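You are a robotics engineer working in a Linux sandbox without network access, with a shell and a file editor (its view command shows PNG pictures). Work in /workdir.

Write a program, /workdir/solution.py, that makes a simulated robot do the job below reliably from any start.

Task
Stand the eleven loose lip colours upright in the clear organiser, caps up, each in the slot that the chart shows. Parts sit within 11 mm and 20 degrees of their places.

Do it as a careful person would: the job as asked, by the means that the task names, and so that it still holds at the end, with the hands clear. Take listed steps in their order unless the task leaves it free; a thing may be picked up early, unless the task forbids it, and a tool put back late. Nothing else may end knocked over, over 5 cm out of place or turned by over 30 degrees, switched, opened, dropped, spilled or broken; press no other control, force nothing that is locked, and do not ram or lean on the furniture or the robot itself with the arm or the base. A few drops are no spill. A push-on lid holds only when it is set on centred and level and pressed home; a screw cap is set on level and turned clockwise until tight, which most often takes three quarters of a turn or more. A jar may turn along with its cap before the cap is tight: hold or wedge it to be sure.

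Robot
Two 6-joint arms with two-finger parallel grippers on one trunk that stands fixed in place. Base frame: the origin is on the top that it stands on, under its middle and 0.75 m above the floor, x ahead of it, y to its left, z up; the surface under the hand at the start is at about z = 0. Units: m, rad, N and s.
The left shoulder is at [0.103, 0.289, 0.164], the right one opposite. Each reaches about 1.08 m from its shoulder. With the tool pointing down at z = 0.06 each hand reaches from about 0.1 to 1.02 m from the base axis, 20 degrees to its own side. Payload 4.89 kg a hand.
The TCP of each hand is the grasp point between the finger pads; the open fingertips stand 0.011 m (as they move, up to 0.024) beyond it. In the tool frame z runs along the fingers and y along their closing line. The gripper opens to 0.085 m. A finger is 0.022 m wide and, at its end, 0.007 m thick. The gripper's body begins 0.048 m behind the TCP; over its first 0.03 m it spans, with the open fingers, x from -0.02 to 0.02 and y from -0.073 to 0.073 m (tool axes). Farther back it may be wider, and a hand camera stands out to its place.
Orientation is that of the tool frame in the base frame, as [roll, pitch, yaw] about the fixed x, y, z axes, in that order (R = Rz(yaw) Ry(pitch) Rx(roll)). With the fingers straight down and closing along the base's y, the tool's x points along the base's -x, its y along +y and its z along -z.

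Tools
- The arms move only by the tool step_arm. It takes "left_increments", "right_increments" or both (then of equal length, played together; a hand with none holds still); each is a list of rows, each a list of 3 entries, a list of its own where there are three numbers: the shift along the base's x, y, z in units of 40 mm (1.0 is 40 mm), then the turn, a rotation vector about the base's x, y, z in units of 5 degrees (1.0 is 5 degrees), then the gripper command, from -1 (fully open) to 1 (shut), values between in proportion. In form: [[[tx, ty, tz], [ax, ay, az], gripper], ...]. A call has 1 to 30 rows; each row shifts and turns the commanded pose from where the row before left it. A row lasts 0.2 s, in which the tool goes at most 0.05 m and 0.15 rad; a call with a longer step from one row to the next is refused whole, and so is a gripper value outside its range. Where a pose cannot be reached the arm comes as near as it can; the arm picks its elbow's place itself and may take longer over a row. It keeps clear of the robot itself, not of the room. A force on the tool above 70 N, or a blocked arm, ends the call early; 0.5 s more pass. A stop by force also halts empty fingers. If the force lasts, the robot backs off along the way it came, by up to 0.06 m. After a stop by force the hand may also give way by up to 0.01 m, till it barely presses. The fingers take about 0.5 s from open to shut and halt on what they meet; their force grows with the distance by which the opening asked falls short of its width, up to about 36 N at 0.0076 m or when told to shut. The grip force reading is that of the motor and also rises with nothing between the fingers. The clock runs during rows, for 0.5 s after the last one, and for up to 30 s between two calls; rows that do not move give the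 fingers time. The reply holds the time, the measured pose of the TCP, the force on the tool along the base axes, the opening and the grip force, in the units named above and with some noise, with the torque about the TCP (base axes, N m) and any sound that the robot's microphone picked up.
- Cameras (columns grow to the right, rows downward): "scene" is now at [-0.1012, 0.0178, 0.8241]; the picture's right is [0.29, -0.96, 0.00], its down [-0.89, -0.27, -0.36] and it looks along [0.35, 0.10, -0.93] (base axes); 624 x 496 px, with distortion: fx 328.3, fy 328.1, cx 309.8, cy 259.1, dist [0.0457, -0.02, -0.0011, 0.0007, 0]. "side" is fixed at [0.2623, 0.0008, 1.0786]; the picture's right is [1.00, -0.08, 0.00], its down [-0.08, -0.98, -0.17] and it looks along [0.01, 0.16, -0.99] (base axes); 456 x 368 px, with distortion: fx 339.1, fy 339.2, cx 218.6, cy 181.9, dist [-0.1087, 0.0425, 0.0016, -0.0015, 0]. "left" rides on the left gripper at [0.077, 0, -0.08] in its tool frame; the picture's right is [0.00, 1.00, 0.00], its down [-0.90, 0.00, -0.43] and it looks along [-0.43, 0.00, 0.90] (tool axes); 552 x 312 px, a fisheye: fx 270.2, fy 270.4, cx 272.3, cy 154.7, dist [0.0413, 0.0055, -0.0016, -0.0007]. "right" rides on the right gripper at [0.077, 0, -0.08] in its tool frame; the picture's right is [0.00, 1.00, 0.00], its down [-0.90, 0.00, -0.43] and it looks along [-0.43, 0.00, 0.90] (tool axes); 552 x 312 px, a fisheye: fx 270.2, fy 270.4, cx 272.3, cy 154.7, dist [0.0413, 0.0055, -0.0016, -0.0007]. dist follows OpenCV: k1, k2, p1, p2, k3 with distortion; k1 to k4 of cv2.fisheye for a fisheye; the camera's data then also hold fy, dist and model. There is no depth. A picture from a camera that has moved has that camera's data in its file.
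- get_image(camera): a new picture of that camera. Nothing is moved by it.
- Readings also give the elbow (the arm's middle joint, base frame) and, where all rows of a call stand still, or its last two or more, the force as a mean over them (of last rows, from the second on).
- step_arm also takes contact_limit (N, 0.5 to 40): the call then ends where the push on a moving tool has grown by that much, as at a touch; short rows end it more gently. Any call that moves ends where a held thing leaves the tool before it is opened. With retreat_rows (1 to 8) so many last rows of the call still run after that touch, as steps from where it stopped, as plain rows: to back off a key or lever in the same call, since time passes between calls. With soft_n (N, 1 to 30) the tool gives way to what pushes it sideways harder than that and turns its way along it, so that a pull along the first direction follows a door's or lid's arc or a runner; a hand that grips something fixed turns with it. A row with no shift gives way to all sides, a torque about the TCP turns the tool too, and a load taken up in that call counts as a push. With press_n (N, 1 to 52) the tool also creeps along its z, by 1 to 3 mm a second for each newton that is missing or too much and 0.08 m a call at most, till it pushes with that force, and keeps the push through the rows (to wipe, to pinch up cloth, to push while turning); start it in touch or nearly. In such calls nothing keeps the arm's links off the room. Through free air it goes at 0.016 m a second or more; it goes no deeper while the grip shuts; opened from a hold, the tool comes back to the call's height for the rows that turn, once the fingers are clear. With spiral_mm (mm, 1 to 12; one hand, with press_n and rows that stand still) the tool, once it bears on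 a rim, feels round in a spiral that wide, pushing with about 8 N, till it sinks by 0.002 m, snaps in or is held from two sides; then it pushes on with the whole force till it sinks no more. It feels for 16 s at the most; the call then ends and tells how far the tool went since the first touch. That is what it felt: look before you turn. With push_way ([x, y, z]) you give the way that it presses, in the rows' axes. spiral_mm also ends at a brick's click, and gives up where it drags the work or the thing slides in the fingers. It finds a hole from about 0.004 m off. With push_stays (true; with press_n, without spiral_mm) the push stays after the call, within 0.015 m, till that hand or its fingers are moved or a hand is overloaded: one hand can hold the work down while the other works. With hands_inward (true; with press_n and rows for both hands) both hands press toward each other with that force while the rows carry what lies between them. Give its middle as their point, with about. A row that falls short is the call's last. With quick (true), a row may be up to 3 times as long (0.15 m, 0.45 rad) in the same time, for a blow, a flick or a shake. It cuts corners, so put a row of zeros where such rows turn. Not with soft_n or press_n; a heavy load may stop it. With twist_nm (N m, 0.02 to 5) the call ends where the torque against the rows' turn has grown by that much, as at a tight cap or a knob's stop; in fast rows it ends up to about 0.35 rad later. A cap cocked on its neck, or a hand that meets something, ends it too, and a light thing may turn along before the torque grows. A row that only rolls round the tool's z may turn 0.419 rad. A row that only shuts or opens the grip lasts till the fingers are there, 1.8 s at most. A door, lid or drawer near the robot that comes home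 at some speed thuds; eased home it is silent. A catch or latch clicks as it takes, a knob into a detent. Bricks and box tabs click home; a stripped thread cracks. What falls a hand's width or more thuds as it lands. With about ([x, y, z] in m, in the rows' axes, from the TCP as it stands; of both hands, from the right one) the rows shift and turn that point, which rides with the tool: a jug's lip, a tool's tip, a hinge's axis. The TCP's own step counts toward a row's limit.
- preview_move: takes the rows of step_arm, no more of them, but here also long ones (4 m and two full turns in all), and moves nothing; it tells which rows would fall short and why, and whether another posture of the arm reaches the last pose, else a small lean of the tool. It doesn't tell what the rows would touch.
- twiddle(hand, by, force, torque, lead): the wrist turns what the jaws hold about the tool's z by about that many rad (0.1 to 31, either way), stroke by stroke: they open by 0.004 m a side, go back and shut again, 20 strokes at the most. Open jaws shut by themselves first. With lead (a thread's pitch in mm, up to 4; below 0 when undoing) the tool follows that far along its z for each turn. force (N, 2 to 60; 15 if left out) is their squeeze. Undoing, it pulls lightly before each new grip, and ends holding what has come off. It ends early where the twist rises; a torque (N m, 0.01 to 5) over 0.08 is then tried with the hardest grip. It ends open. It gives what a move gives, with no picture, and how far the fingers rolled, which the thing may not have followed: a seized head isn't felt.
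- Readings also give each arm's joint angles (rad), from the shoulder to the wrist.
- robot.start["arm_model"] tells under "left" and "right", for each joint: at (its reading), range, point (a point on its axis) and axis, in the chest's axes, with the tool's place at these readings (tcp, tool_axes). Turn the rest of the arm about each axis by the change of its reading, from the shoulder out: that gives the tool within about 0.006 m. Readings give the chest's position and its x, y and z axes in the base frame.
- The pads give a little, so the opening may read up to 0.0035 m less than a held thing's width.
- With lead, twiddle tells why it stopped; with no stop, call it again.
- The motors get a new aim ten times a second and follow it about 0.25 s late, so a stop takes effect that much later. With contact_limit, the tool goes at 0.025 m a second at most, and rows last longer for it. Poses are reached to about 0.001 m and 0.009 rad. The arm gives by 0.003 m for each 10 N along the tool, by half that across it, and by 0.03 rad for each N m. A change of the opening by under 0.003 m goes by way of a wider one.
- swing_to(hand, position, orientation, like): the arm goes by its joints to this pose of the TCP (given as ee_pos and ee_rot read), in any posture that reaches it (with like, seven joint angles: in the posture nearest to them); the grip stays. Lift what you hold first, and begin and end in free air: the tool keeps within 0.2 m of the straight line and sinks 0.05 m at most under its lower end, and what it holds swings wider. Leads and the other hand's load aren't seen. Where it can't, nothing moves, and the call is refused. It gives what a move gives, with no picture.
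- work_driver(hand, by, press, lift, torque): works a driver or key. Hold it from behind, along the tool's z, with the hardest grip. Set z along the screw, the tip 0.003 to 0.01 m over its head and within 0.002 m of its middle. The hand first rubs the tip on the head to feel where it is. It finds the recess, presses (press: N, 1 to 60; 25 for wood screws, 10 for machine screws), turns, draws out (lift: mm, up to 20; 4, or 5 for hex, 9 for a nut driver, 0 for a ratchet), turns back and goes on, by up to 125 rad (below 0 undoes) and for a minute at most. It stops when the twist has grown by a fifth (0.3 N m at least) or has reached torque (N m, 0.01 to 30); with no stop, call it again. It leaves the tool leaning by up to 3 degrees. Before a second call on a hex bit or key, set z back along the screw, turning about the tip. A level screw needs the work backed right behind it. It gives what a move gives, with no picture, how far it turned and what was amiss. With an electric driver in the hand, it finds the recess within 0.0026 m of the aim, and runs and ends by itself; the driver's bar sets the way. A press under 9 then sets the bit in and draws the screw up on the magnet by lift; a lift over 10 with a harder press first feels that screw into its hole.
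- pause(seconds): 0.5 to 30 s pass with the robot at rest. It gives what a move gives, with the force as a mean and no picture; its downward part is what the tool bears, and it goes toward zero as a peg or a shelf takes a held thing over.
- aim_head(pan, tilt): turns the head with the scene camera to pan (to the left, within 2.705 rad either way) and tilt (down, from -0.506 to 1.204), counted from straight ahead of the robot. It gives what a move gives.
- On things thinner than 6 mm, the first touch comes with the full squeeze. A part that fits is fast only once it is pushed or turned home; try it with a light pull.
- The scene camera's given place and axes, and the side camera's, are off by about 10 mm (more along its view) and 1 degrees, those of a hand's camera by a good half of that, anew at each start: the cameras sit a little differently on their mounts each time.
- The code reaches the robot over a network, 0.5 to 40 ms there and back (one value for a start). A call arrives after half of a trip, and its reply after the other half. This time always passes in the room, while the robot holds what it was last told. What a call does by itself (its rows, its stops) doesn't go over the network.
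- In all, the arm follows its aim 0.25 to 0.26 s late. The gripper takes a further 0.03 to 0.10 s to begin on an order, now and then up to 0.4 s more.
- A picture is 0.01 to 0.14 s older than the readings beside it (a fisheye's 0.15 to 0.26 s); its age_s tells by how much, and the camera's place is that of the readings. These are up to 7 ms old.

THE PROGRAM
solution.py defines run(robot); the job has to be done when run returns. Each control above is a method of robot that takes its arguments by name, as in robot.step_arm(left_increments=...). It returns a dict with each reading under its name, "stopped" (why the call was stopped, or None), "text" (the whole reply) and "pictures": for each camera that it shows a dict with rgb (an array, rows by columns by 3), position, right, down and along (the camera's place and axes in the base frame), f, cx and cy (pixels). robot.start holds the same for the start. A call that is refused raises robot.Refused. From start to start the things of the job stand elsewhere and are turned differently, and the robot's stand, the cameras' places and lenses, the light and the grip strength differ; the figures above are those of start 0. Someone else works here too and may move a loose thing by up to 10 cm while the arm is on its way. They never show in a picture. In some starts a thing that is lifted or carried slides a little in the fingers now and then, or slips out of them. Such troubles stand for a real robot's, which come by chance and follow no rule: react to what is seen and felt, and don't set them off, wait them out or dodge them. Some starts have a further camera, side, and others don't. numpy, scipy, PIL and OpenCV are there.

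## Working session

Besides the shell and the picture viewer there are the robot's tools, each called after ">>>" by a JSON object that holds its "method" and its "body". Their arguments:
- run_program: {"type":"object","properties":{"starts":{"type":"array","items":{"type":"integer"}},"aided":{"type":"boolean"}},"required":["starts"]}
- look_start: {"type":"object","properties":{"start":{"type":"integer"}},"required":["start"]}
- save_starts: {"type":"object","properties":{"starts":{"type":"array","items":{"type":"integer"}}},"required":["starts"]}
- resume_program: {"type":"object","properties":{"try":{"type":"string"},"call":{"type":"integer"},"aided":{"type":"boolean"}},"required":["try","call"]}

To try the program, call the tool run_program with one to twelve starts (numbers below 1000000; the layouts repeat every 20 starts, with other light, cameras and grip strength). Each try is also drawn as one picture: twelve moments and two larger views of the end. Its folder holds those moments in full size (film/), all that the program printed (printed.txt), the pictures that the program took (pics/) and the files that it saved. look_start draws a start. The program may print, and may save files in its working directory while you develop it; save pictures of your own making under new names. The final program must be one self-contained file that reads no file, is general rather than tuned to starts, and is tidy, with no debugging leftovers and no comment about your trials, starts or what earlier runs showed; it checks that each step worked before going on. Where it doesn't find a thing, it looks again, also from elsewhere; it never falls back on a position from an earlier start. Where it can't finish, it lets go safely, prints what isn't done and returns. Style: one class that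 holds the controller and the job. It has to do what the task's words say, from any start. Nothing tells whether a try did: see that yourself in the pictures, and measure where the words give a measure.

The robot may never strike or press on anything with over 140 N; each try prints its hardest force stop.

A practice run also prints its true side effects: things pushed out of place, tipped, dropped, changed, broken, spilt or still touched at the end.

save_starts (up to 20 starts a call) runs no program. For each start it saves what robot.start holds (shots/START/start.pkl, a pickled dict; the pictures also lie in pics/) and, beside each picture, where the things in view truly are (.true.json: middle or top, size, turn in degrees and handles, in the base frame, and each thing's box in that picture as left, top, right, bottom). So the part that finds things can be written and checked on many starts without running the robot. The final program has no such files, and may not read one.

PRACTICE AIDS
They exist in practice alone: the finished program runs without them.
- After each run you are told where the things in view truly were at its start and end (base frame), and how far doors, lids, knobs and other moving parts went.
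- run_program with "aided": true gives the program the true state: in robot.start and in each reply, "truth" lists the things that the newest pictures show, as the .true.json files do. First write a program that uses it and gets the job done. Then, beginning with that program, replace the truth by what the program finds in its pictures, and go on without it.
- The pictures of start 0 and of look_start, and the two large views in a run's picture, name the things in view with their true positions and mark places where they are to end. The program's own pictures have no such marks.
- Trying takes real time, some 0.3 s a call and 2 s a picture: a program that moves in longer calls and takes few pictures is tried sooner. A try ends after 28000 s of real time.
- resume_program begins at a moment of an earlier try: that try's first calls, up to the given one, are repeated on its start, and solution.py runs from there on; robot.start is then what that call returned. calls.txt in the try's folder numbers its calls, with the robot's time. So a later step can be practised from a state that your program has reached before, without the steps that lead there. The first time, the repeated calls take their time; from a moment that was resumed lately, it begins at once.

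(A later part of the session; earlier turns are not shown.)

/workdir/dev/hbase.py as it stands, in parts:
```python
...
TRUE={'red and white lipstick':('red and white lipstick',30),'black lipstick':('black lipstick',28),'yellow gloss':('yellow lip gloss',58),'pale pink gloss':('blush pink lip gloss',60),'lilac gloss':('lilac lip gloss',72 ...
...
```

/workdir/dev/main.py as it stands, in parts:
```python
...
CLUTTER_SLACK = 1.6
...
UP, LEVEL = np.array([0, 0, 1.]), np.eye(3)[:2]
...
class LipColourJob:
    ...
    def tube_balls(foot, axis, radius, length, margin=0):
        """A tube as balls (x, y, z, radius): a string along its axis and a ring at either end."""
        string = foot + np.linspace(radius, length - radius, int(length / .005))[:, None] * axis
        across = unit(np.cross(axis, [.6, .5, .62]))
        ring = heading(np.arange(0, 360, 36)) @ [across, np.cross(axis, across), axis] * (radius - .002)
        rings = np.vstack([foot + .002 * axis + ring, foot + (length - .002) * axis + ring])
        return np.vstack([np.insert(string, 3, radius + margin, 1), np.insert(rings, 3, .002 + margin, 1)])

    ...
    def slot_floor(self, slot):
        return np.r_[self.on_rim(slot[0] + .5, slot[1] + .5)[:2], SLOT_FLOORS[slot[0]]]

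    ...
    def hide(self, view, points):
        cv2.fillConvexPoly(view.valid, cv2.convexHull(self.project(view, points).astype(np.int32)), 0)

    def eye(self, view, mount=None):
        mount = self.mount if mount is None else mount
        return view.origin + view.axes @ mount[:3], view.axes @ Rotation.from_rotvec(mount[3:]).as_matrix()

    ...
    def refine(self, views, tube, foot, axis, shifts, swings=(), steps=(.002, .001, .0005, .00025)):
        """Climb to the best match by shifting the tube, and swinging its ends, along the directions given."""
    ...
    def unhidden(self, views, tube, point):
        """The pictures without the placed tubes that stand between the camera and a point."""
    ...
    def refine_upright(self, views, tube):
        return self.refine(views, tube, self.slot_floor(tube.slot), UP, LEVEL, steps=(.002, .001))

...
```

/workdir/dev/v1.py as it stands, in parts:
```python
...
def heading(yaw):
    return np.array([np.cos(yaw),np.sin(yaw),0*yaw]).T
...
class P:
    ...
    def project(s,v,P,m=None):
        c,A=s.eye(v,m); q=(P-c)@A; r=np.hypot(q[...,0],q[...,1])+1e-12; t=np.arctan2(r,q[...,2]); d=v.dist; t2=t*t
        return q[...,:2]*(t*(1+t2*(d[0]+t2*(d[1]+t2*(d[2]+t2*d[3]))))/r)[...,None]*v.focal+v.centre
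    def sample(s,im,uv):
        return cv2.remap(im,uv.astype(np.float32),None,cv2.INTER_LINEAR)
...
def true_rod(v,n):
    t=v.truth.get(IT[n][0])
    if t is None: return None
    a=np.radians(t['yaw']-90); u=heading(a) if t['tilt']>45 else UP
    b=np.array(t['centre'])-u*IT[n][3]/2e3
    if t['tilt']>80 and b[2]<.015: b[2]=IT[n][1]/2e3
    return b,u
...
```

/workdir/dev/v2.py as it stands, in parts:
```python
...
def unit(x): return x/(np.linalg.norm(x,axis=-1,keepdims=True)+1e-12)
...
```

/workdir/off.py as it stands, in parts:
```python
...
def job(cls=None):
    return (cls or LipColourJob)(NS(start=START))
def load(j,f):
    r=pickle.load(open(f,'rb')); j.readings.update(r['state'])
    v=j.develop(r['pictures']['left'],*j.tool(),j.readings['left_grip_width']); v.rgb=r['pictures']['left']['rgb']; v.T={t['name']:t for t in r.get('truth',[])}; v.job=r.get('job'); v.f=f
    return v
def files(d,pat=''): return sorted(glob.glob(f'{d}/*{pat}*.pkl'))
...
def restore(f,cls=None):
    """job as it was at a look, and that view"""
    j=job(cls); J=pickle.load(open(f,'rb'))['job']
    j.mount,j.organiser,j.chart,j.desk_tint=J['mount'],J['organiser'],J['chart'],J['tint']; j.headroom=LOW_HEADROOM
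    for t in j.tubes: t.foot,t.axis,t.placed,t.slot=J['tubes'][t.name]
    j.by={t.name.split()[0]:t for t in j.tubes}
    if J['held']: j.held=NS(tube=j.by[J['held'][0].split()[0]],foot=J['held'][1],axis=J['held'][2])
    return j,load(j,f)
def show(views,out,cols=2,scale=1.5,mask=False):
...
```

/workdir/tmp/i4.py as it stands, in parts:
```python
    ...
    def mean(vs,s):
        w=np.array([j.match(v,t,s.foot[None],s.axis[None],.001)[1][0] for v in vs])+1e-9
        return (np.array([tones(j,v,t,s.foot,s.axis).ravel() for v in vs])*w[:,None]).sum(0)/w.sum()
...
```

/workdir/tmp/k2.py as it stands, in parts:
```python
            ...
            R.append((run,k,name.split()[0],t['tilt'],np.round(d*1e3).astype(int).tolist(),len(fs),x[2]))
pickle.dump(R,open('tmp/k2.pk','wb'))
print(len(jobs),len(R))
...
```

```bash
cd /workdir; cat > tmp/k3.py <<'EOF'
from off import *
def views_of(run,k,cls=None):
    fs=files('runs/'+run,'rev%02d'%k); j,v=restore(fs[0],cls); vs=[load(j,f) for f in fs]
    T={}
    for v in vs: v.slack=CLUTTER_SLACK; T.update(v.T)
    return j,vs,T
if __name__=='__main__':
    V=[]
    for a in sys.argv[1:]:
        run,k,n=a.split(':'); j,vs,T=views_of(run,int(k)); t=j.by[n]; f,u=true_rod(T,t.name)
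        for v in vs:
            v.marks=[(j.project(v,f+np.array([0,t.length])[:,None]*u),(0,255,0))]; v.crop=(166,40,386,290); v.label=a[4:]; V.append(v)
    show(V,'tmp/k3.png',6,1.4)
EOF
python tmp/k3.py 022_start13:10:rose 023_start21:6:mauve 027_start40:5:rose
```

```text
(no output)
```

View /workdir/tmp/k3.png

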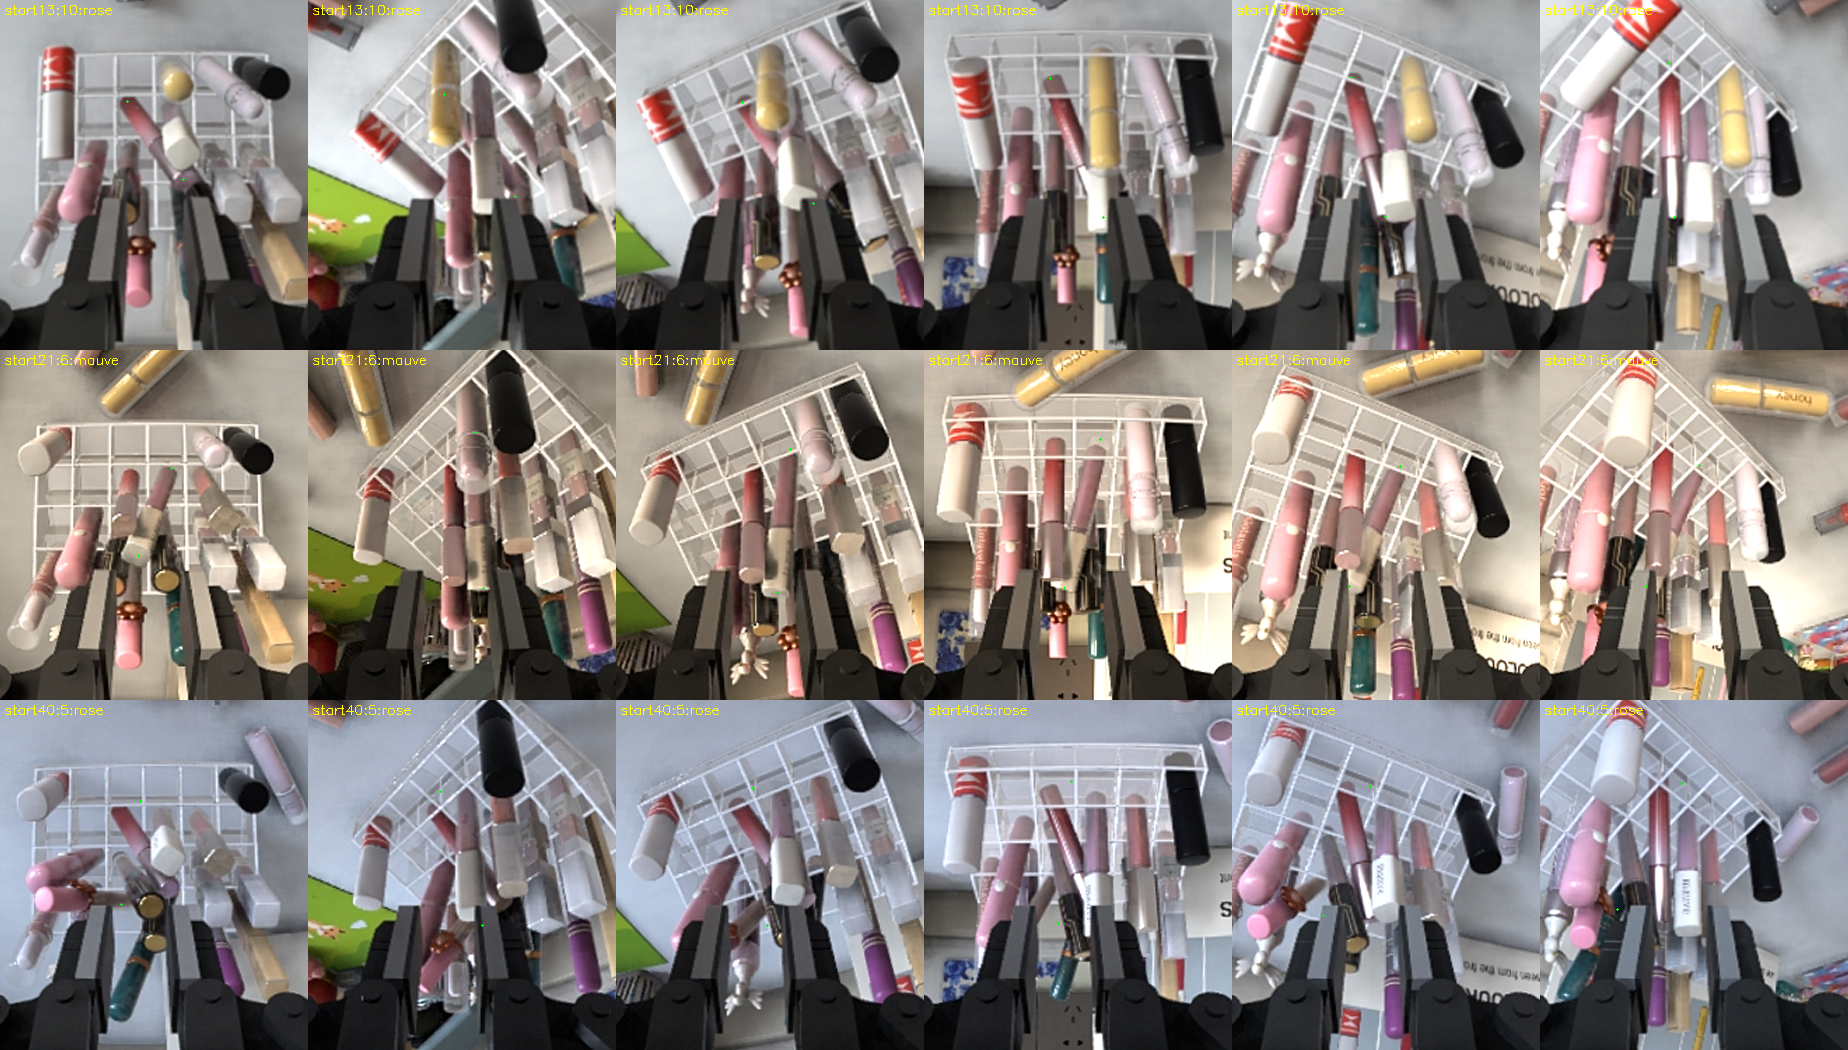

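```bash
cd /workdir; cat > tmp/k4.py <<'EOF'
from off import *
from tmp.k3 import views_of
from multiprocessing import Pool
P=dict(sig=1.5,eps=.05,width=6,pw=1,col=.1,lo=.15,hi=.97,mask=1)
for a in sys.argv[1:]:
    if '=' in a: P[a.split('=')[0]]=float(a.split('=')[1])
class X(LipColourJob):
    def grain(self,view):
        if not hasattr(view,'grain_'):
            gy,gx=np.gradient(view.raw/np.float32([.2,P['col'],P['col']]),axis=(0,1))
            J=cv2.GaussianBlur(np.dstack([(gx*gx-gy*gy).sum(2),2*(gx*gy).sum(2),(gx*gx+gy*gy).sum(2)]),(0,0),P['sig'])
            view.grain_=-J[...,:2]/(J[...,2:]+P['eps']**2)
        return view.grain_
    def slant(self,views,tube,feet,axes):
        total=count=0
        for view in views:
            side=unit(np.cross(axes,feet-self.eye(view)[0]))
            along,across=np.array(list(product(np.linspace(P['lo'],P['hi'],14)*tube.length,np.linspace(-1,1,5)*tube.radius))).T
            points=feet[:,None]+along[:,None]*axes[:,None]+across[:,None]*side[:,None]
            pixels=self.project(view,points); g=sample(view.grain_,pixels)@[1,1j]; valid=sample(view.valid,pixels)
            def agree(way):
                d=(self.project(view,points+.001*way)-pixels)@[1,1j]
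                return abs(g)**P['pw']*np.exp(-(np.degrees(np.angle(g/(d*d+1e-12)))/2/P['width'])**2)
            total=total+((agree(axes[:,None])-agree(UP))*valid).mean(1); count=count+valid.mean(1)
        return total/(count+.5),count
    def lean(self,views,tube):
        floor=self.slot_floor(tube.slot)
        if P['mask']: views=self.unhidden(views,tube,floor)
        axes=np.vstack([unit(UP+np.tan(np.radians(a))*heading(np.arange(0,360,12))) for a in (16,21,26,32)])
        feet=floor+.012*(UP-axes)
        s,c=self.slant(views,tube,feet,axes); k=s.argmax(); foot,axis=feet[k],axes[k]
        mv=np.array(list(product((0,-1,1),repeat=4)),float)
        for step in (.002,.002,.001,.001):
            f=foot+step*mv[:,:2]@LEVEL; a=unit(axis*tube.length+foot-f+2*step*mv[:,2:]@LEVEL)
            s,c=self.slant(views,tube,f,a); k=s.argmax(); foot,axis=f[k],a[k]
        return s[k],c[k],foot,axis
def one(a):
    run,k,names=a; j,vs,T=views_of(run,k,X); out=[]
    for v in vs: j.grain(v)
    for n in names: j.by[n].placed=True; j.by[n].foot,j.by[n].axis=j.slot_floor(j.by[n].slot),UP
    for n in names:
        t=j.by[n]; s,c,f,u=j.lean(vs,t); x=T[TRUE[t.name][0]]
        out.append((run[4:],k,n,x['tilt'],s,c,np.degrees(np.arccos(u[2])),np.linalg.norm((f+u*TRUE[t.name][1]/2e3-x['centre'])[:2])*1e3,len(names),run))
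    return out
def cases():
    R=pickle.load(open('tmp/k2.pk','rb')); C={}; keep=set(); cnt={}
    for r in R:
        C.setdefault(r[:2],[]).append(r[2])
        if 11<r[3]<40:
            c=cnt[r[0],r[2],r[3]//5]=cnt.get((r[0],r[2],r[3]//5),0)+1
            if c<=2: keep.add(r[:2])
    keep|={k for k,n in C.items() if k[1]%6==0 or len(n)==11}
    return [(*k,C[k]) for k in sorted(keep)]
def report(S):
    print(P,len(S))
    print(' POS',' '.join('%s%s:%d>%d %.2f(%.1f)e%d|'%(s[0][5:],s[2][:4],s[3],s[6],s[4],s[5],s[7]) for s in sorted([s for s in S if 16<s[3]<40],key=lambda s:s[4])[:int(P.get('n',16))]))
    print(' pos pct',np.round(np.percentile([s[4] for s in S if 16<s[3]<40],[0,10,25,50,100]),2),' neg pct',np.round(np.percentile([s[4] for s in S if s[3]<4],[50,90,99,100]),2))
    print(' NEG',' '.join('%s/%d%s:%d>%d %.2f(%.1f)|'%(s[0][5:],s[1],s[2][:4],s[3],s[6],s[4],s[5]) for s in sorted([s for s in S if s[3]<13 and s[6]>15],key=lambda s:-s[4])[:10]))
if __name__=='__main__':
    S=sum(Pool(2).map(one,cases()),[]); pickle.dump(S,open('tmp/k4.pk','wb')); report(S)
EOF
export OMP_NUM_THREADS=1 OPENBLAS_NUM_THREADS=1; time python tmp/k4.py n=70
```

```text
{'sig': 1.5, 'eps': 0.05, 'width': 6, 'pw': 1, 'col': 0.1, 'lo': 0.15, 'hi': 0.97, 'mask': 1, 'n': 70.0} 719
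 POS 14cora:33>32 0.02(2.0)e1| 14cora:33>29 0.04(1.8)e1| 14cora:33>32 0.05(2.0)e1| 14cora:33>30 0.06(1.8)e1| 14cora:36>33 0.07(4.7)e1| 14cora:33>34 0.07(2.1)e2| 14cora:36>35 0.09(4.7)e1| 14cora:36>34 0.09(4.6)e0| 14yell:18>20 0.09(6.0)e2| 21mauv:19>18 0.11(4.0)e3| 14yell:18>18 0.11(6.0)e3| 14yell:18>18 0.11(6.0)e2| 14yell:18>19 0.12(6.0)e2| 10mauv:17>16 0.13(4.0)e1| 10mauv:17>16 0.13(3.8)e1| 13pale:21>23 0.14(5.8)e6| 14yell:18>18 0.14(6.0)e2| 13pale:21>22 0.14(5.7)e5| 10mauv:17>17 0.14(3.9)e0| 38rose:18>18 0.14(4.3)e2| 32pale:18>20 0.14(4.8)e1| 38rose:18>18 0.15(4.9)e1| 19rose:26>28 0.15(3.9)e1| 13rose:25>29 0.16(4.4)e4| 13pale:22>21 0.16(5.5)e3| 19rose:26>27 0.16(3.8)e1| 38rose:18>17 0.16(4.3)e1| 13pale:22>23 0.16(5.5)e3| 13pale:22>21 0.16(5.3)e1| 38rose:18>14 0.16(4.3)e3| 13rose:25>28 0.16(4.3)e4| 13pale:22>22 0.17(5.5)e6| 32pale:18>19 0.17(4.6)e5| 13pale:22>23 0.17(5.4)e3| 32pale:18>17 0.17(4.7)e4| 13rose:25>25 0.17(4.2)e0| 32pale:18>18 0.17(4.6)e5| 19rose:26>24 0.18(3.9)e1| 13pale:22>21 0.18(5.3)e1| 13pale:22>23 0.18(5.5)e4| 13rose:25>29 0.18(4.2)e4| 13rose:26>23 0.18(4.1)e7| 33rose:28>29 0.19(4.2)e4| 40rose:31>30 0.19(6.0)e1| 33rose:28>28 0.19(4.3)e3| 13rose:26>30 0.19(3.6)e1| 13rose:26>24 0.20(3.9)e7| 40rose:31>30 0.21(6.0)e2| 19rose:27>28 0.21(3.7)e1| 21mauv:19>18 0.22(5.1)e1| 40rose:27>28 0.22(4.9)e2| 21mauv:17>17 0.22(5.4)e2| 40rose:27>29 0.24(4.8)e2| 21mauv:17>16 0.26(5.2)e1| 44cher:25>25 0.30(5.9)e3| 44cher:25>25 0.32(5.9)e1| 44cher:25>25 0.32(5.9)e3| 44cher:25>24 0.32(6.0)e1| 44cher:25>26 0.33(6.0)e2| 13cher:27>26 0.35(5.9)e1| 19cher:30>28 0.35(5.8)e4| 13cher:27>28 0.36(5.8)e2| 19cher:30>27 0.37(5.8)e2| 19cher:30>27 0.37(5.7)e1| 19cher:30>29 0.38(5.7)e1|
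 pos pct [0.02 0.09 0.14 0.17 0.38]  neg pct [-0.    0.03  0.11  0.13]
 NEG 19/12grey:0>27 0.13(3.7)| 44/28grey:0>31 0.12(4.5)| 44/24grey:0>32 0.12(4.3)| 44/18grey:0>31 0.12(4.5)| 44/27grey:0>29 0.12(4.4)| 19/11grey:0>26 0.12(3.9)| 44/17grey:0>28 0.11(4.2)| 19/10grey:0>27 0.11(4.2)| 13/27yell:0>37 0.10(6.0)| 34/6yell:0>35 0.10(6.0)|
real	0m30.167s
user	0m53.427s
sys	0m3.947s
```

```bash
cd /workdir; cat > tmp/k5.py <<'EOF'
from tmp.k4 import *
import tmp.k4 as K
class Y(X):
    def lean(self,views,tube):
        floor=self.slot_floor(tube.slot)
        views=self.unhidden(views,tube,floor)
        axes=np.vstack([unit(UP+np.tan(np.radians(a))*heading(np.arange(0,360,10))) for a in (11,15,19,23,27,31,35)])
        feet=floor+.012*(UP-axes)
        s,c=self.slant(views,tube,feet,axes); k=s.argmax()
        up=self.refine_upright(views,tube)
        le=self.refine(views,tube,feet[k],axes[k],LEVEL,steps=(.002,.001)) if s[k]>0 else up
        return s[k],c[k],le.foot,axes[k],up.score,le.score,le.shown
def one(a):
    run,k,names=a; j,vs,T=views_of(run,k,Y); out=[]
    for v in vs: j.grain(v)
    for n in names: j.by[n].placed=True; j.by[n].foot,j.by[n].axis=j.slot_floor(j.by[n].slot),UP
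    for n in names:
        t=j.by[n]; s,c,f,u,a,b,sh=j.lean(vs,t); x=T[TRUE[t.name][0]]
        out.append((run[4:],k,n,x['tilt'],s,c,np.degrees(np.arccos(u[2]))+.01,np.linalg.norm((f+u*TRUE[t.name][1]/2e3-x['centre'])[:2])*1e3,len(names),run,a,b,sh))
    return out
def report(S):
    print(P,len(S))
    F=lambda s:'%s/%d%s:%d>%d %.2f(%.1f)e%d %.2f/%.2f|'%(s[0][5:],s[1],s[2][:4],s[3],s[6],s[4],s[5],s[7],s[10],s[11])
    pos=[s for s in S if 16<s[3]<40]
    print(' POS',*map(F,sorted(pos,key=lambda s:s[4])[:int(P.get('n',12))]))
    print(' pos pct',np.round(np.percentile([s[4] for s in pos],[0,10,25,50,100]),2),'ratio',np.round(np.percentile([s[11]/s[10] for s in pos],[0,10,25,50,100]),2),' neg pct',np.round(np.percentile([s[4] for s in S if s[3]<4],[50,90,99,100]),3))
    print(' NEG',*map(F,sorted([s for s in S if s[3]<13 and s[6]>15.5],key=lambda s:-s[4])[:10]))
if __name__=='__main__':
    S=sum(Pool(2).map(one,cases()),[]); pickle.dump(S,open('tmp/k5.pk','wb')); report(S)
EOF
export OMP_NUM_THREADS=1 OPENBLAS_NUM_THREADS=1; time python tmp/k5.py n=20; python tmp/k3.py 022_start14:10:coral 022_start14:15:coral
```

```text
{'sig': 1.5, 'eps': 0.05, 'width': 6, 'pw': 1, 'col': 0.1, 'lo': 0.15, 'hi': 0.97, 'mask': 1, 'n': 20.0} 719
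 POS 14/13cora:33>31 -0.01(2.0)e16 0.16/0.16| 14/12cora:33>27 0.01(2.3)e1 0.17/0.04| 14/11cora:33>31 0.01(2.0)e17 0.18/0.09| 14/14cora:33>27 0.02(2.3)e1 0.19/0.04| 14/10cora:33>31 0.03(2.1)e8 0.20/0.16| 14/16cora:36>31 0.04(4.7)e2 0.18/0.16| 14/15cora:36>35 0.05(4.7)e2 0.13/0.16| 14/18cora:36>35 0.05(4.7)e1 0.13/0.17| 21/9mauv:19>15 0.08(4.2)e2 0.40/0.39| 19/11rose:26>27 0.08(3.7)e3 0.21/0.12| 19/10rose:26>11 0.08(4.9)e8 0.19/0.28| 14/13yell:18>19 0.09(6.0)e0 0.22/0.36| 14/14yell:18>19 0.09(6.0)e1 0.22/0.35| 13/26rose:26>19 0.09(3.9)e19 0.22/0.23| 19/12rose:26>27 0.09(3.7)e11 0.21/0.20| 14/12yell:18>19 0.09(6.0)e0 0.22/0.35| 13/27rose:26>23 0.10(3.5)e15 0.21/0.13| 14/10yell:18>23 0.10(6.0)e1 0.21/0.34| 14/11yell:18>19 0.10(6.0)e0 0.22/0.34| 10/23mauv:17>19 0.11(3.9)e0 0.38/0.41|
 pos pct [-0.01  0.05  0.1   0.13  0.34] ratio [0.23 0.91 1.03 1.15 3.72]  neg pct [-0.041 -0.011  0.081  0.119]
 NEG 44/28grey:0>31 0.12(4.5)e11 0.53/0.30| 44/27grey:0>31 0.11(4.4)e2 0.50/0.22| 44/24grey:0>31 0.11(4.4)e11 0.51/0.31| 44/17grey:0>31 0.10(4.4)e8 0.46/0.29| 44/18grey:0>31 0.10(4.4)e11 0.46/0.30| 19/12grey:0>27 0.08(3.9)e17 0.44/0.27| 19/11grey:0>27 0.08(3.9)e10 0.43/0.26| 19/10grey:0>27 0.08(3.7)e9 0.38/0.38| 19/18grey:0>27 0.06(3.9)e16 0.40/0.30| 14/18mauv:0>31 0.04(5.8)e11 0.30/0.23|
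real	0m34.359s
user	1m2.008s
sys	0m4.029s
```

View /workdir/tmp/k3.png

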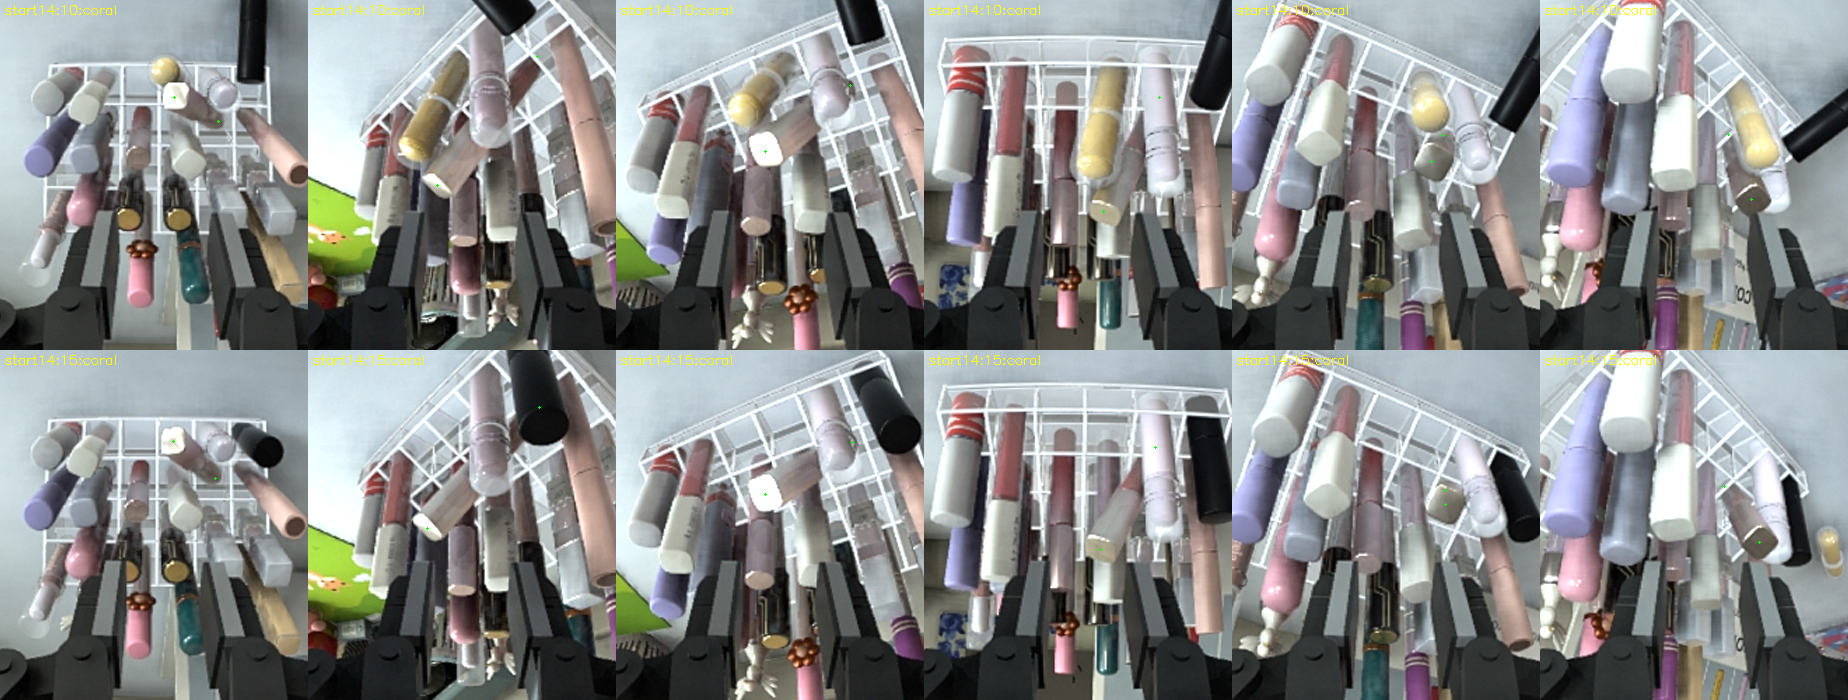

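```bash
cd /workdir; cat > tmp/k6.py <<'EOF'
from tmp.k4 import *
for k,v in dict(neg=1,fs=1,piv=.003,both=0,top=8).items(): P.setdefault(k,v)
class Y(X):
    def slant(self,views,tube,feet,axes):
        total=count=0
        along,across=np.array(list(product(np.linspace(P['lo'],P['hi'],14)*tube.length,np.linspace(-1,1,5)*tube.radius))).T
        for view in views:
            side=np.cross(axes,unit(feet+axes*tube.length/2-self.eye(view)[0]))
            points=feet[:,None]+along[:,None]*axes[:,None]+across[:,None]*unit(side)[:,None]
            pixels=self.project(view,points); g=sample(view.grain_,pixels)@[1,1j]
            w=np.linalg.norm(side,axis=1,keepdims=True)**P['fs']
            valid=sample(view.valid,pixels)*w; v0=sample(view.valid0,pixels)*w if P['both'] else valid
            def agree(way):
                d=(self.project(view,points+.001*way)-pixels)@[1,1j]
                return abs(g)**P['pw']*np.exp(-(np.degrees(np.angle(g/(d*d+1e-12)))/2/P['width'])**2)
            e=agree(axes[:,None])-agree(UP)
            total=total+(np.maximum(e,0)*v0+P['neg']*np.minimum(e,0)*valid).mean(1); count=count+valid.mean(1)
        return total/(count+.5),count
    def lean(self,views,tube):
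        floor=self.slot_floor(tube.slot)
        if P['mask']: views=self.unhidden(views,tube,floor)
        axes=np.vstack([unit(UP+np.tan(np.radians(a))*heading(np.arange(0,360,12))) for a in (13,18,23,28,33)])
        s,c=self.slant(views,tube,floor+.012*(UP-axes),axes); axis=axes[s.argmax()]
        mv=np.array(list(product((0,-1,1),repeat=4)),float)
        for step in (.07,.07,.035):
            a=unit(axis+step*mv[:,2:]@LEVEL); f=floor+.012*(UP-a)+P['piv']*mv[:,:2]@LEVEL
            s,c=self.slant(views,tube,f,a); k=s.argmax(); foot,axis=f[k],a[k]
        return s[k],c[k],foot,axis
def one(a):
    run,k,names=a; j,vs,T=views_of(run,k,Y); out=[]
    for v in vs: j.grain(v); v.valid0=v.valid
    for n in names: j.by[n].placed=True; j.by[n].foot,j.by[n].axis=j.slot_floor(j.by[n].slot),UP
    first={n:j.lean(vs,j.by[n]) for n in names}; hid=False
    for n in sorted(names,key=lambda n:-first[n][0]):
        t=j.by[n]; s,c,f,u=j.lean(vs,t) if hid else first[n]; x=T[TRUE[t.name][0]]
        up=j.refine_upright(j.unhidden(vs,t,t.foot),t).score if s>.0 else .5
        if s>.07:
            hid=True
            for v in vs: j.hide(v,j.tube_balls(f,u,t.radius+.004,t.length)[:,:3])
        out.append((run[4:],k,n,x['tilt'],s,c,np.degrees(np.arccos(u[2]))+.01,np.linalg.norm((f+u*TRUE[t.name][1]/2e3-x['centre'])[:2])*1e3,len(names),run,up))
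    return out
def report(S):
    print('==',*sys.argv[1:],len(S))
    F=lambda s:'%s/%d%s:%d>%d %.2f(%.1f)e%d u%.2f|'%(s[0][5:],s[1],s[2][:4],s[3],s[6],s[4],s[5],s[7],s[10])
    def uniq(L):
        d={}
        for s in L: d.setdefault((s[0],s[2]),s)
        return list(d.values())[:int(P.get('n',4))]
    pos=[s for s in S if 16<s[3]<40]
    print(' POS',*map(F,uniq(sorted(pos,key=lambda s:s[4]))))
    print(' pos',np.round(np.percentile([s[4] for s in pos],[0,10,25,50]),3),'angle err',np.round(np.percentile([s[6]-s[3] for s in pos],[0,10,90,100])),'e',np.round(np.percentile([s[7] for s in pos],[50,90,100]),1),' neg',np.round(np.percentile([s[4] for s in S if s[3]<4 and s[6]>14],[50,90,99,100]),3))
    print(' NEG',*map(F,uniq(sorted([s for s in S if s[3]<13 and s[6]>15.5],key=lambda s:-s[4]))))
if __name__=='__main__':
    S=sum(Pool(2).map(one,cases()),[]); pickle.dump(S,open('tmp/k6.pk','wb')); report(S)
EOF
export OMP_NUM_THREADS=1 OPENBLAS_NUM_THREADS=1; for a in "" "both=1" "mask=0" "mask=0 neg=.5" "both=1 eps=.025" "both=1 sig=2.2" "both=1 sig=1" "both=1 width=9" "both=1 pw=2" "both=1 lo=.3"; do python tmp/k6.py $a; done
```

```text
== 719
 POS 14/14cora:33>31 0.02(0.8)e1 u0.19| 19/10rose:26>28 0.03(2.3)e0 u0.00| 21/9mauv:19>15 0.09(3.1)e3 u0.40| 10/24mauv:17>16 0.12(3.0)e2 u0.30|
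 pos [0.015 0.04  0.125 0.153] angle err [-5. -3.  3.  9.] e [2.7 4.7 6.3]  neg [-0.02   0.021  0.064  0.073]
 NEG 21/6pale:0>40 0.07(2.8)e15 u0.50| 33/5red:0>39 0.07(2.8)e6 u0.39| 40/6red:0>39 0.06(2.7)e6 u0.47| 14/15mauv:0>30 0.05(1.1)e12 u0.33|
== both=1 719
 POS 19/10rose:26>9 0.02(0.6)e12 u0.00| 14/11cora:33>28 0.04(0.6)e4 u0.18| 21/9mauv:19>15 0.09(3.1)e3 u0.40| 13/7pale:21>22 0.13(4.6)e2 u0.41|
 pos [0.018 0.087 0.144 0.167] angle err [-16.  -4.   3.   5.] e [ 2.8  4.7 12.3]  neg [-0.017  0.029  0.072  0.149]
 NEG 14/11mauv:0>26 0.15(0.7)e13 u0.28| 38/5mauv:0>23 0.11(0.8)e12 u0.42| 21/6pale:0>40 0.07(2.8)e15 u0.50| 33/5red:0>39 0.07(2.8)e6 u0.39|
== mask=0 719
 POS 19/12rose:26>28 -0.00(3.4)e0 u0.50| 21/9mauv:19>17 0.01(4.6)e1 u0.40| 14/13cora:33>25 0.01(2.2)e3 u0.16| 10/24mauv:17>16 0.04(4.5)e2 u0.30|
 pos [-0.002  0.024  0.056  0.126] angle err [-24.  -5.   2.   7.] e [ 2.8  5.3 10.2]  neg [-0.019  0.02   0.066  0.073]
 NEG 21/6pale:0>40 0.07(2.8)e15 u0.50| 33/5red:0>39 0.07(2.8)e6 u0.39| 40/6red:0>39 0.07(2.7)e6 u0.47| 38/4red:0>39 0.05(2.7)e3 u0.42|
== mask=0 neg=.5 719
 POS 14/13cora:33>25 0.05(2.2)e3 u0.16| 19/11rose:26>26 0.05(3.3)e0 u0.00| 21/9mauv:19>17 0.07(4.6)e1 u0.40| 13/27rose:26>19 0.09(1.9)e6 u0.00|
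 pos [0.048 0.068 0.1   0.157] angle err [-8. -4.  2.  5.] e [2.8 5.4 6.8]  neg [0.022 0.065 0.092 0.101]
 NEG 21/6pale:0>40 0.10(2.8)e15 u0.50| 10/17pale:0>40 0.10(2.9)e15 u0.44| 40/3red:0>36 0.09(2.6)e6 u0.44| 33/5red:0>39 0.09(2.8)e6 u0.39|
== both=1 eps=.025 719
 POS 19/10rose:26>9 0.02(0.6)e12 u0.00| 14/11cora:33>28 0.04(0.6)e4 u0.18| 21/9mauv:19>15 0.09(3.1)e3 u0.40| 13/7pale:21>22 0.13(4.6)e2 u0.41|
 pos [0.018 0.087 0.146 0.17 ] angle err [-16.  -4.   3.   5.] e [ 2.8  4.7 12.3]  neg [-0.017  0.03   0.073  0.152]
 NEG 14/11mauv:0>26 0.15(0.7)e13 u0.28| 38/5mauv:0>23 0.11(0.8)e12 u0.42| 21/6pale:0>40 0.07(2.8)e15 u0.50| 33/5red:0>39 0.07(2.8)e6 u0.39|
== both=1 sig=2.2 719
 POS 19/10rose:26>13 0.02(1.7)e4 u0.00| 14/13cora:33>23 0.04(1.2)e2 u0.16| 21/9mauv:19>19 0.11(3.2)e2 u0.40| 13/8pale:21>22 0.13(4.5)e2 u0.42|
 pos [0.022 0.079 0.147 0.168] angle err [-15.  -3.   2.   6.] e [ 2.9  5.1 10. ]  neg [-0.02   0.026  0.065  0.068]
 NEG 21/6pale:0>40 0.07(2.8)e15 u0.50| 33/5red:0>39 0.07(2.8)e6 u0.39| 10/18pale:0>42 0.07(3.0)e16 u0.43| 10/23cora:0>16 0.06(1.6)e7 u0.14|
== both=1 sig=1 719
 POS 19/12rose:26>20 0.03(0.9)e11 u0.00| 14/16cora:36>35 0.07(1.9)e2 u0.18| 21/9mauv:19>16 0.07(3.2)e3 u0.40| 13/7pale:21>20 0.12(4.4)e1 u0.41|
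 pos [0.032 0.088 0.138 0.156] angle err [-13.  -3.   3.   7.] e [ 2.4  4.6 11.1]  neg [-0.01   0.031  0.057  0.12 ]
 NEG 38/5mauv:0>23 0.12(0.8)e12 u0.42| 33/5red:0>39 0.06(2.8)e6 u0.39| 40/6red:0>39 0.06(2.7)e6 u0.47| 13/27mauv:0>33 0.05(0.3)e13 u0.13|
== both=1 width=9 719
 POS 19/10rose:26>8 0.04(1.2)e10 u0.00| 14/11cora:33>31 0.05(0.8)e2 u0.18| 21/9mauv:19>15 0.11(3.1)e3 u0.40| 13/7pale:21>20 0.14(4.5)e3 u0.41|
 pos [0.038 0.103 0.158 0.176] angle err [-17.  -4.   2.   5.] e [ 2.7  4.7 10.2]  neg [-0.011  0.033  0.071  0.167]
 NEG 14/11mauv:0>26 0.17(0.7)e13 u0.28| 40/6red:0>39 0.07(2.7)e6 u0.47| 33/5red:0>36 0.07(2.6)e6 u0.39| 13/7mauv:0>29 0.07(2.3)e15 u0.56|
== both=1 pw=2 719
 POS 19/10rose:26>16 0.02(0.6)e9 u0.00| 14/16cora:36>36 0.04(1.8)e1 u0.18| 21/9mauv:19>15 0.07(3.1)e3 u0.40| 13/7pale:21>23 0.11(4.6)e4 u0.41|
 pos [0.018 0.07  0.123 0.143] angle err [-9. -3.  3.  5.] e [3.1 4.9 9.8]  neg [-0.017  0.024  0.06   0.101]
 NEG 38/5mauv:0>22 0.10(0.9)e12 u0.42| 21/6pale:0>40 0.06(2.8)e15 u0.50| 10/17pale:0>40 0.06(2.9)e15 u0.44| 33/5red:0>39 0.06(2.8)e6 u0.39|
== both=1 lo=.3 719
 POS 19/11rose:26>7 0.03(0.6)e9 u0.00| 14/13cora:33>27 0.04(0.6)e4 u0.16| 21/9mauv:19>13 0.09(3.3)e2 u0.40| 13/8pale:21>20 0.12(4.4)e5 u0.42|
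 pos [0.026 0.085 0.134 0.148] angle err [-18.  -5.   3.   7.] e [ 2.9  5.1 13.4]  neg [-0.009  0.042  0.109  0.166]
 NEG 14/10mauv:0>28 0.17(0.8)e11 u0.32| 21/6pale:0>40 0.11(2.8)e15 u0.50| 10/24rose:0>23 0.11(2.3)e13 u0.47| 10/17pale:0>40 0.09(2.9)e15 u0.44|
```

```bash
cd /workdir; sed -i "s|return total/(count+.5),count|return total/((1-P['un'])*count+P['un']*len(views)),count|; s|dict(neg=1,|dict(un=1,neg=1,|; s|if s>.07:|if s>.03+.1*up:|" tmp/k6.py
cat > tmp/k7.py <<'EOF'
import pickle,sys,numpy as np,cv2
ims=[]
for f in sys.argv[1:]:
    S=pickle.load(open(f,'rb')); im=np.full((420,520,3),255,np.uint8)
    for y in np.arange(0,.31,.05): cv2.line(im,(0,int(380-y*1400)),(520,int(380-y*1400)),(220,220,220)); cv2.putText(im,'%.2f'%y,(0,int(380-y*1400)),0,.4,(0,0,0))
    for x in np.arange(0,.7,.1): cv2.line(im,(int(30+x*700),0),(int(30+x*700),420),(220,220,220)); cv2.putText(im,'%.1f'%x,(int(30+x*700),415),0,.4,(0,0,0))
    for s in S:
        if s[4]<=0 or (s[3]<13 and s[6]<15.5): continue
        c=(0,0,255) if 19<s[3]<40 else (0,160,255) if 13<=s[3] else (200,0,0)
        cv2.circle(im,(int(30+s[10]*700),int(380-s[4]*1400)),3,c,-1 if s[6]>15.5 else 1)
    cv2.putText(im,f,(200,15),0,.5,(0,0,0)); ims.append(im)
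cv2.imwrite('tmp/k7.png',np.hstack(ims))
EOF
export OMP_NUM_THREADS=1 OPENBLAS_NUM_THREADS=1; i=0; for a in "" "both=1" "both=1 neg=1.5 width=7"; do python tmp/k6.py $a; cp tmp/k6.pk tmp/k6_$i.pk; i=$((i+1)); done; python tmp/k7.py tmp/k6_0.pk tmp/k6_1.pk tmp/k6_2.pk
```

```text
== 719
 POS 14/14cora:33>31 0.00(0.8)e1 u0.19| 19/10rose:26>6 0.01(1.3)e4 u0.00| 13/27rose:26>29 0.03(1.8)e5 u0.00| 21/9mauv:19>15 0.05(3.1)e3 u0.40|
 pos [0.001 0.016 0.072 0.106] angle err [-19.  -3.   4.   7.] e [2.8 4.5 7. ]  neg [-0.011  0.011  0.034  0.041]
 NEG 10/17pale:0>40 0.04(2.9)e15 u0.44| 21/6pale:0>40 0.04(2.8)e15 u0.50| 33/5red:0>39 0.04(2.8)e6 u0.39| 40/6red:0>39 0.03(2.7)e6 u0.47|
== both=1 719
 POS 19/10rose:26>28 0.02(2.3)e0 u0.00| 14/13cora:33>25 0.02(1.1)e3 u0.16| 13/27rose:26>23 0.05(1.6)e5 u0.00| 21/9mauv:19>15 0.05(3.1)e3 u0.40|
 pos [0.017 0.03  0.077 0.118] angle err [-7. -3.  3.  5.] e [2.7 4.6 7. ]  neg [-0.01   0.017  0.034  0.041]
 NEG 10/17pale:0>40 0.04(2.9)e15 u0.44| 21/6pale:0>40 0.04(2.8)e15 u0.50| 33/5red:0>39 0.04(2.8)e6 u0.39| 40/6red:0>39 0.03(2.7)e6 u0.47|
== both=1 neg=1.5 width=7 719
 POS 14/13cora:33>20 0.01(0.8)e7 u0.16| 19/10rose:26>6 0.01(1.3)e4 u0.00| 21/9mauv:19>15 0.03(3.1)e3 u0.40| 13/26rose:26>26 0.05(2.3)e4 u0.00|
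 pos [0.005 0.022 0.069 0.098] angle err [-19.  -4.   4.  10.] e [3.  4.6 7.3]  neg [-0.027 -0.003  0.02   0.027]
 NEG 10/17pale:0>40 0.03(2.9)e15 u0.44| 21/6pale:0>40 0.02(2.8)e15 u0.50| 33/5red:0>36 0.02(2.6)e6 u0.39| 13/7mauv:0>29 0.02(2.3)e15 u0.56|
```

View /workdir/tmp/k7.png

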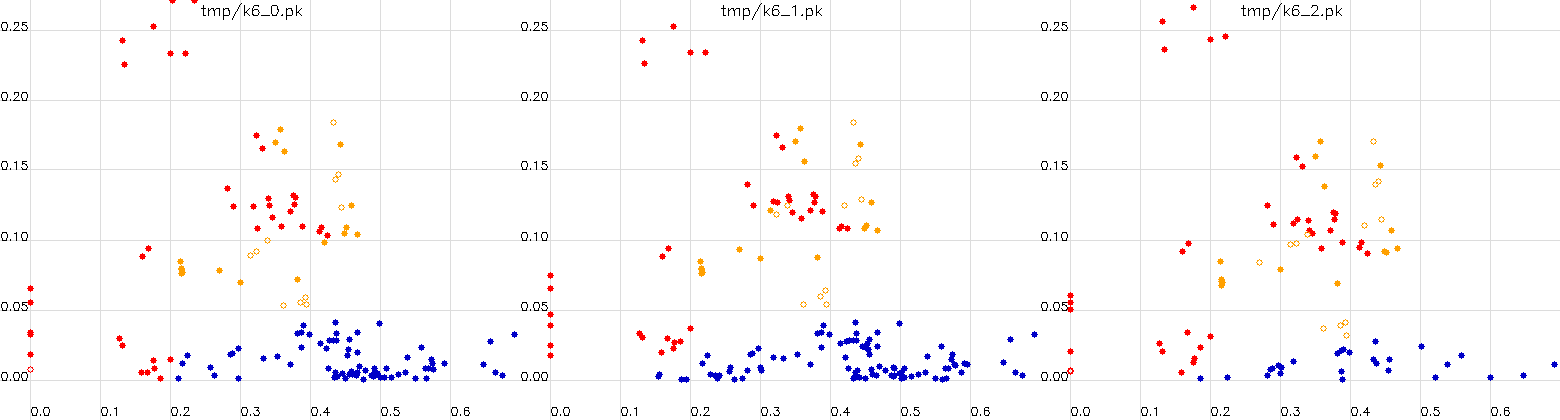

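```bash
cd /workdir; python - <<'EOF'
import glob,re
from itertools import groupby
def seq(d):
    L=[l.split() for l in open(d+'/calls.txt')]
    out=[];n=0;t0=0;prev=False
    segs=[];cur=[]
    for l in L:
        if l[3]=='get_image': segs.append(cur); cur=[]
        else: cur.append(l)
    return segs
for d in sorted(glob.glob('runs/03[45]_*')):
    print(d[-3:],' '.join('%d'%(len(s)-1)+('@%d'%float(s[0][1]) if d.endswith('149') else '') for s in seq(d)[3:] if s and not any(l[3]=='preview_move' for l in s)))
EOF
```

```text
125 13 9 12 9 9 10 12 12 9 8 8
130 9 9 9 8 9 8 12 8 9 8 8
136 11 9 11 10 9 9 8 9 10 9 11
137 9 9 9 9 10 9 12 9 9 9 8
138 12 9 10 8 8 10 9 10 9 8 12
139 8 8 8 8 8 8 10 9 8 8 9
140 12 8 12 8 8 9 8 9 9 8 11
141 10 8 9 9 9 12 12 8 10 8 10
142 12 9 12 9 8 10 12 9 10 9 11
143 18 8 10 8 8 10 12 9 9 8 10
144 8 10 9 8 10 8 8 8 9 9 9
145 8 9 8 8 8 9 9 12 10 9 10
146 12 8 8 12 9 8 8 9 9 12 8
147 12 10 12 9 9 9 9 8 9 9 9
148 8 8 8 8 8 11 10 9 9 8 8
149 13@132 9@191 12@223 9@280 9@338 9@413 37@472 9@559 11@615 9@675 9@736
150 18 10 8 8 8 9 8 11 8 8 11
151 11 9 9 8 9 10 9 10 8 8 8
152 11 9 10 9 10 9 32 10 10 9 9
153 12 9 9 9 9 11 9 11 9 8 8
154 11 9 9 8 9 12 9 10 8 8 9
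155 10 8 9 8 8 9 9 9 8 8 10
156 9 11 12 8 9 9 9 9 9 9 8
157 12 9 8 9 8 8 8 8 9 9 9
```

```bash
cd /workdir; cat > tmp/k8.py <<'EOF'
from off import *
Y={}
for d in sorted(glob.glob('runs/0[23]*_*')):
    was=set(); last=None
    for f in files(d):
        try: r=pickle.load(open(f,'rb'))
        except Exception: continue
        if 'job' not in r or r['job']['organiser'] is None: continue
        T={t['name']:t for t in r.get('truth',[])}; j=job(); j.organiser=r['job']['organiser']
        for name,x in r['job']['tubes'].items():
            t=T.get(TRUE[name][0])
            if not x[2] or t is None or t['tilt']>30: continue
            o=np.round((np.array(t['centre'])-j.slot_floor(x[3]))*1e3).astype(int)[:2].tolist()
            if name not in was: was.add(name); Y.setdefault(name,[]).append((*o,t['tilt']))
            if 'yellow' in name:
                if last and np.hypot(o[0]-last[0],o[1]-last[1])>1.9 and '_rose_' in f: print(f[5:50],last,'->',o,t['tilt'])
                last=(*o,t['tilt'])
for n,v in Y.items():
    v=np.array(v); print(n[:8],len(v),'offset median',np.median(v[:,:2],0),'p90',np.percentile(np.hypot(*v[:,:2].T),90).round(1),'tilts',sorted(v[v[:,2]>1,2].tolist()) if 'yel' not in n else '')
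print(Y['yellow gloss'])
EOF
python tmp/k8.py; python - <<'EOF'
import glob
for d in sorted(glob.glob('/workdir/runs/02[58]_*')+glob.glob('/workdir/runs/03[0-3]_*')):
    L=[l.split() for l in open(d+'/calls.txt')]; segs=[];cur=[]
    for l in L:
        if l[3]=='get_image': segs.append(cur); cur=[]
        else: cur.append(l)
    n=[len(s)-1 for s in segs[3:] if s and not any(l[3]=='preview_move' for l in s)]
    if n and max(n)>14: print(d[14:],n)
EOF
```

```text
020_start12/036_rose_insert.pkl (2, 2, 7) -> [5, 1] 10
red and  46 offset median [0. 0.] p90 2.2 tilts []
grey glo 36 offset median [0. 0.] p90 1.4 tilts []
rose glo 43 offset median [0. 0.] p90 1.9 tilts []
mauve gl 42 offset median [0. 0.] p90 1.4 tilts []
yellow g 42 offset median [ 0. -1.] p90 2.2 tilts 
pale pin 35 offset median [0. 0.] p90 2.2 tilts []
black li 39 offset median [0. 0.] p90 2.0 tilts []
coral gl 36 offset median [-1.  0.] p90 2.0 tilts []
lilac gl 35 offset median [1. 1.] p90 3.1 tilts []
nude glo 38 offset median [0. 0.] p90 2.0 tilts []
cherry g 38 offset median [0. 0.] p90 1.6 tilts []
[(-1, -2, 0), (2, 2, 7), (1, -1, 1), (0, 1, 0), (0, 0, 0), (0, 1, 1), (0, 0, 0), (1, -1, 1), (0, 0, 0), (1, -1, 2), (-1, -1, 0), (-1, 0, 0), (0, 0, 0), (0, -2, 3), (0, -1, 0), (0, -1, 0), (-1, -1, 0), (-1, 0, 0), (-1, -1, 1), (2, 2, 11), (0, 0, 0), (0, -2, 0), (1, 0, 0), (0, 0, 0), (0, 0, 0), (1, -1, 0), (0, 1, 1), (-1, -1, 0), (0, -1, 0), (-1, 3, 0), (0, 0, 0), (0, -2, 2), (1, -1, 0), (0, -1, 0), (1, -1, 0), (0, -2, 1), (0, 0, 0), (0, 0, 0), (0, -1, 0), (2, -2, 1), (0, 0, 0), (1, -2, 2)]
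028_start122 [9, 8, 9, 10, 10, 10, 16, 10, 8, 9, 9]
031_start35 [17]
032_start135 [18, 8, 8, 8, 8, 10, 11, 9, 8, 8, 10]
```

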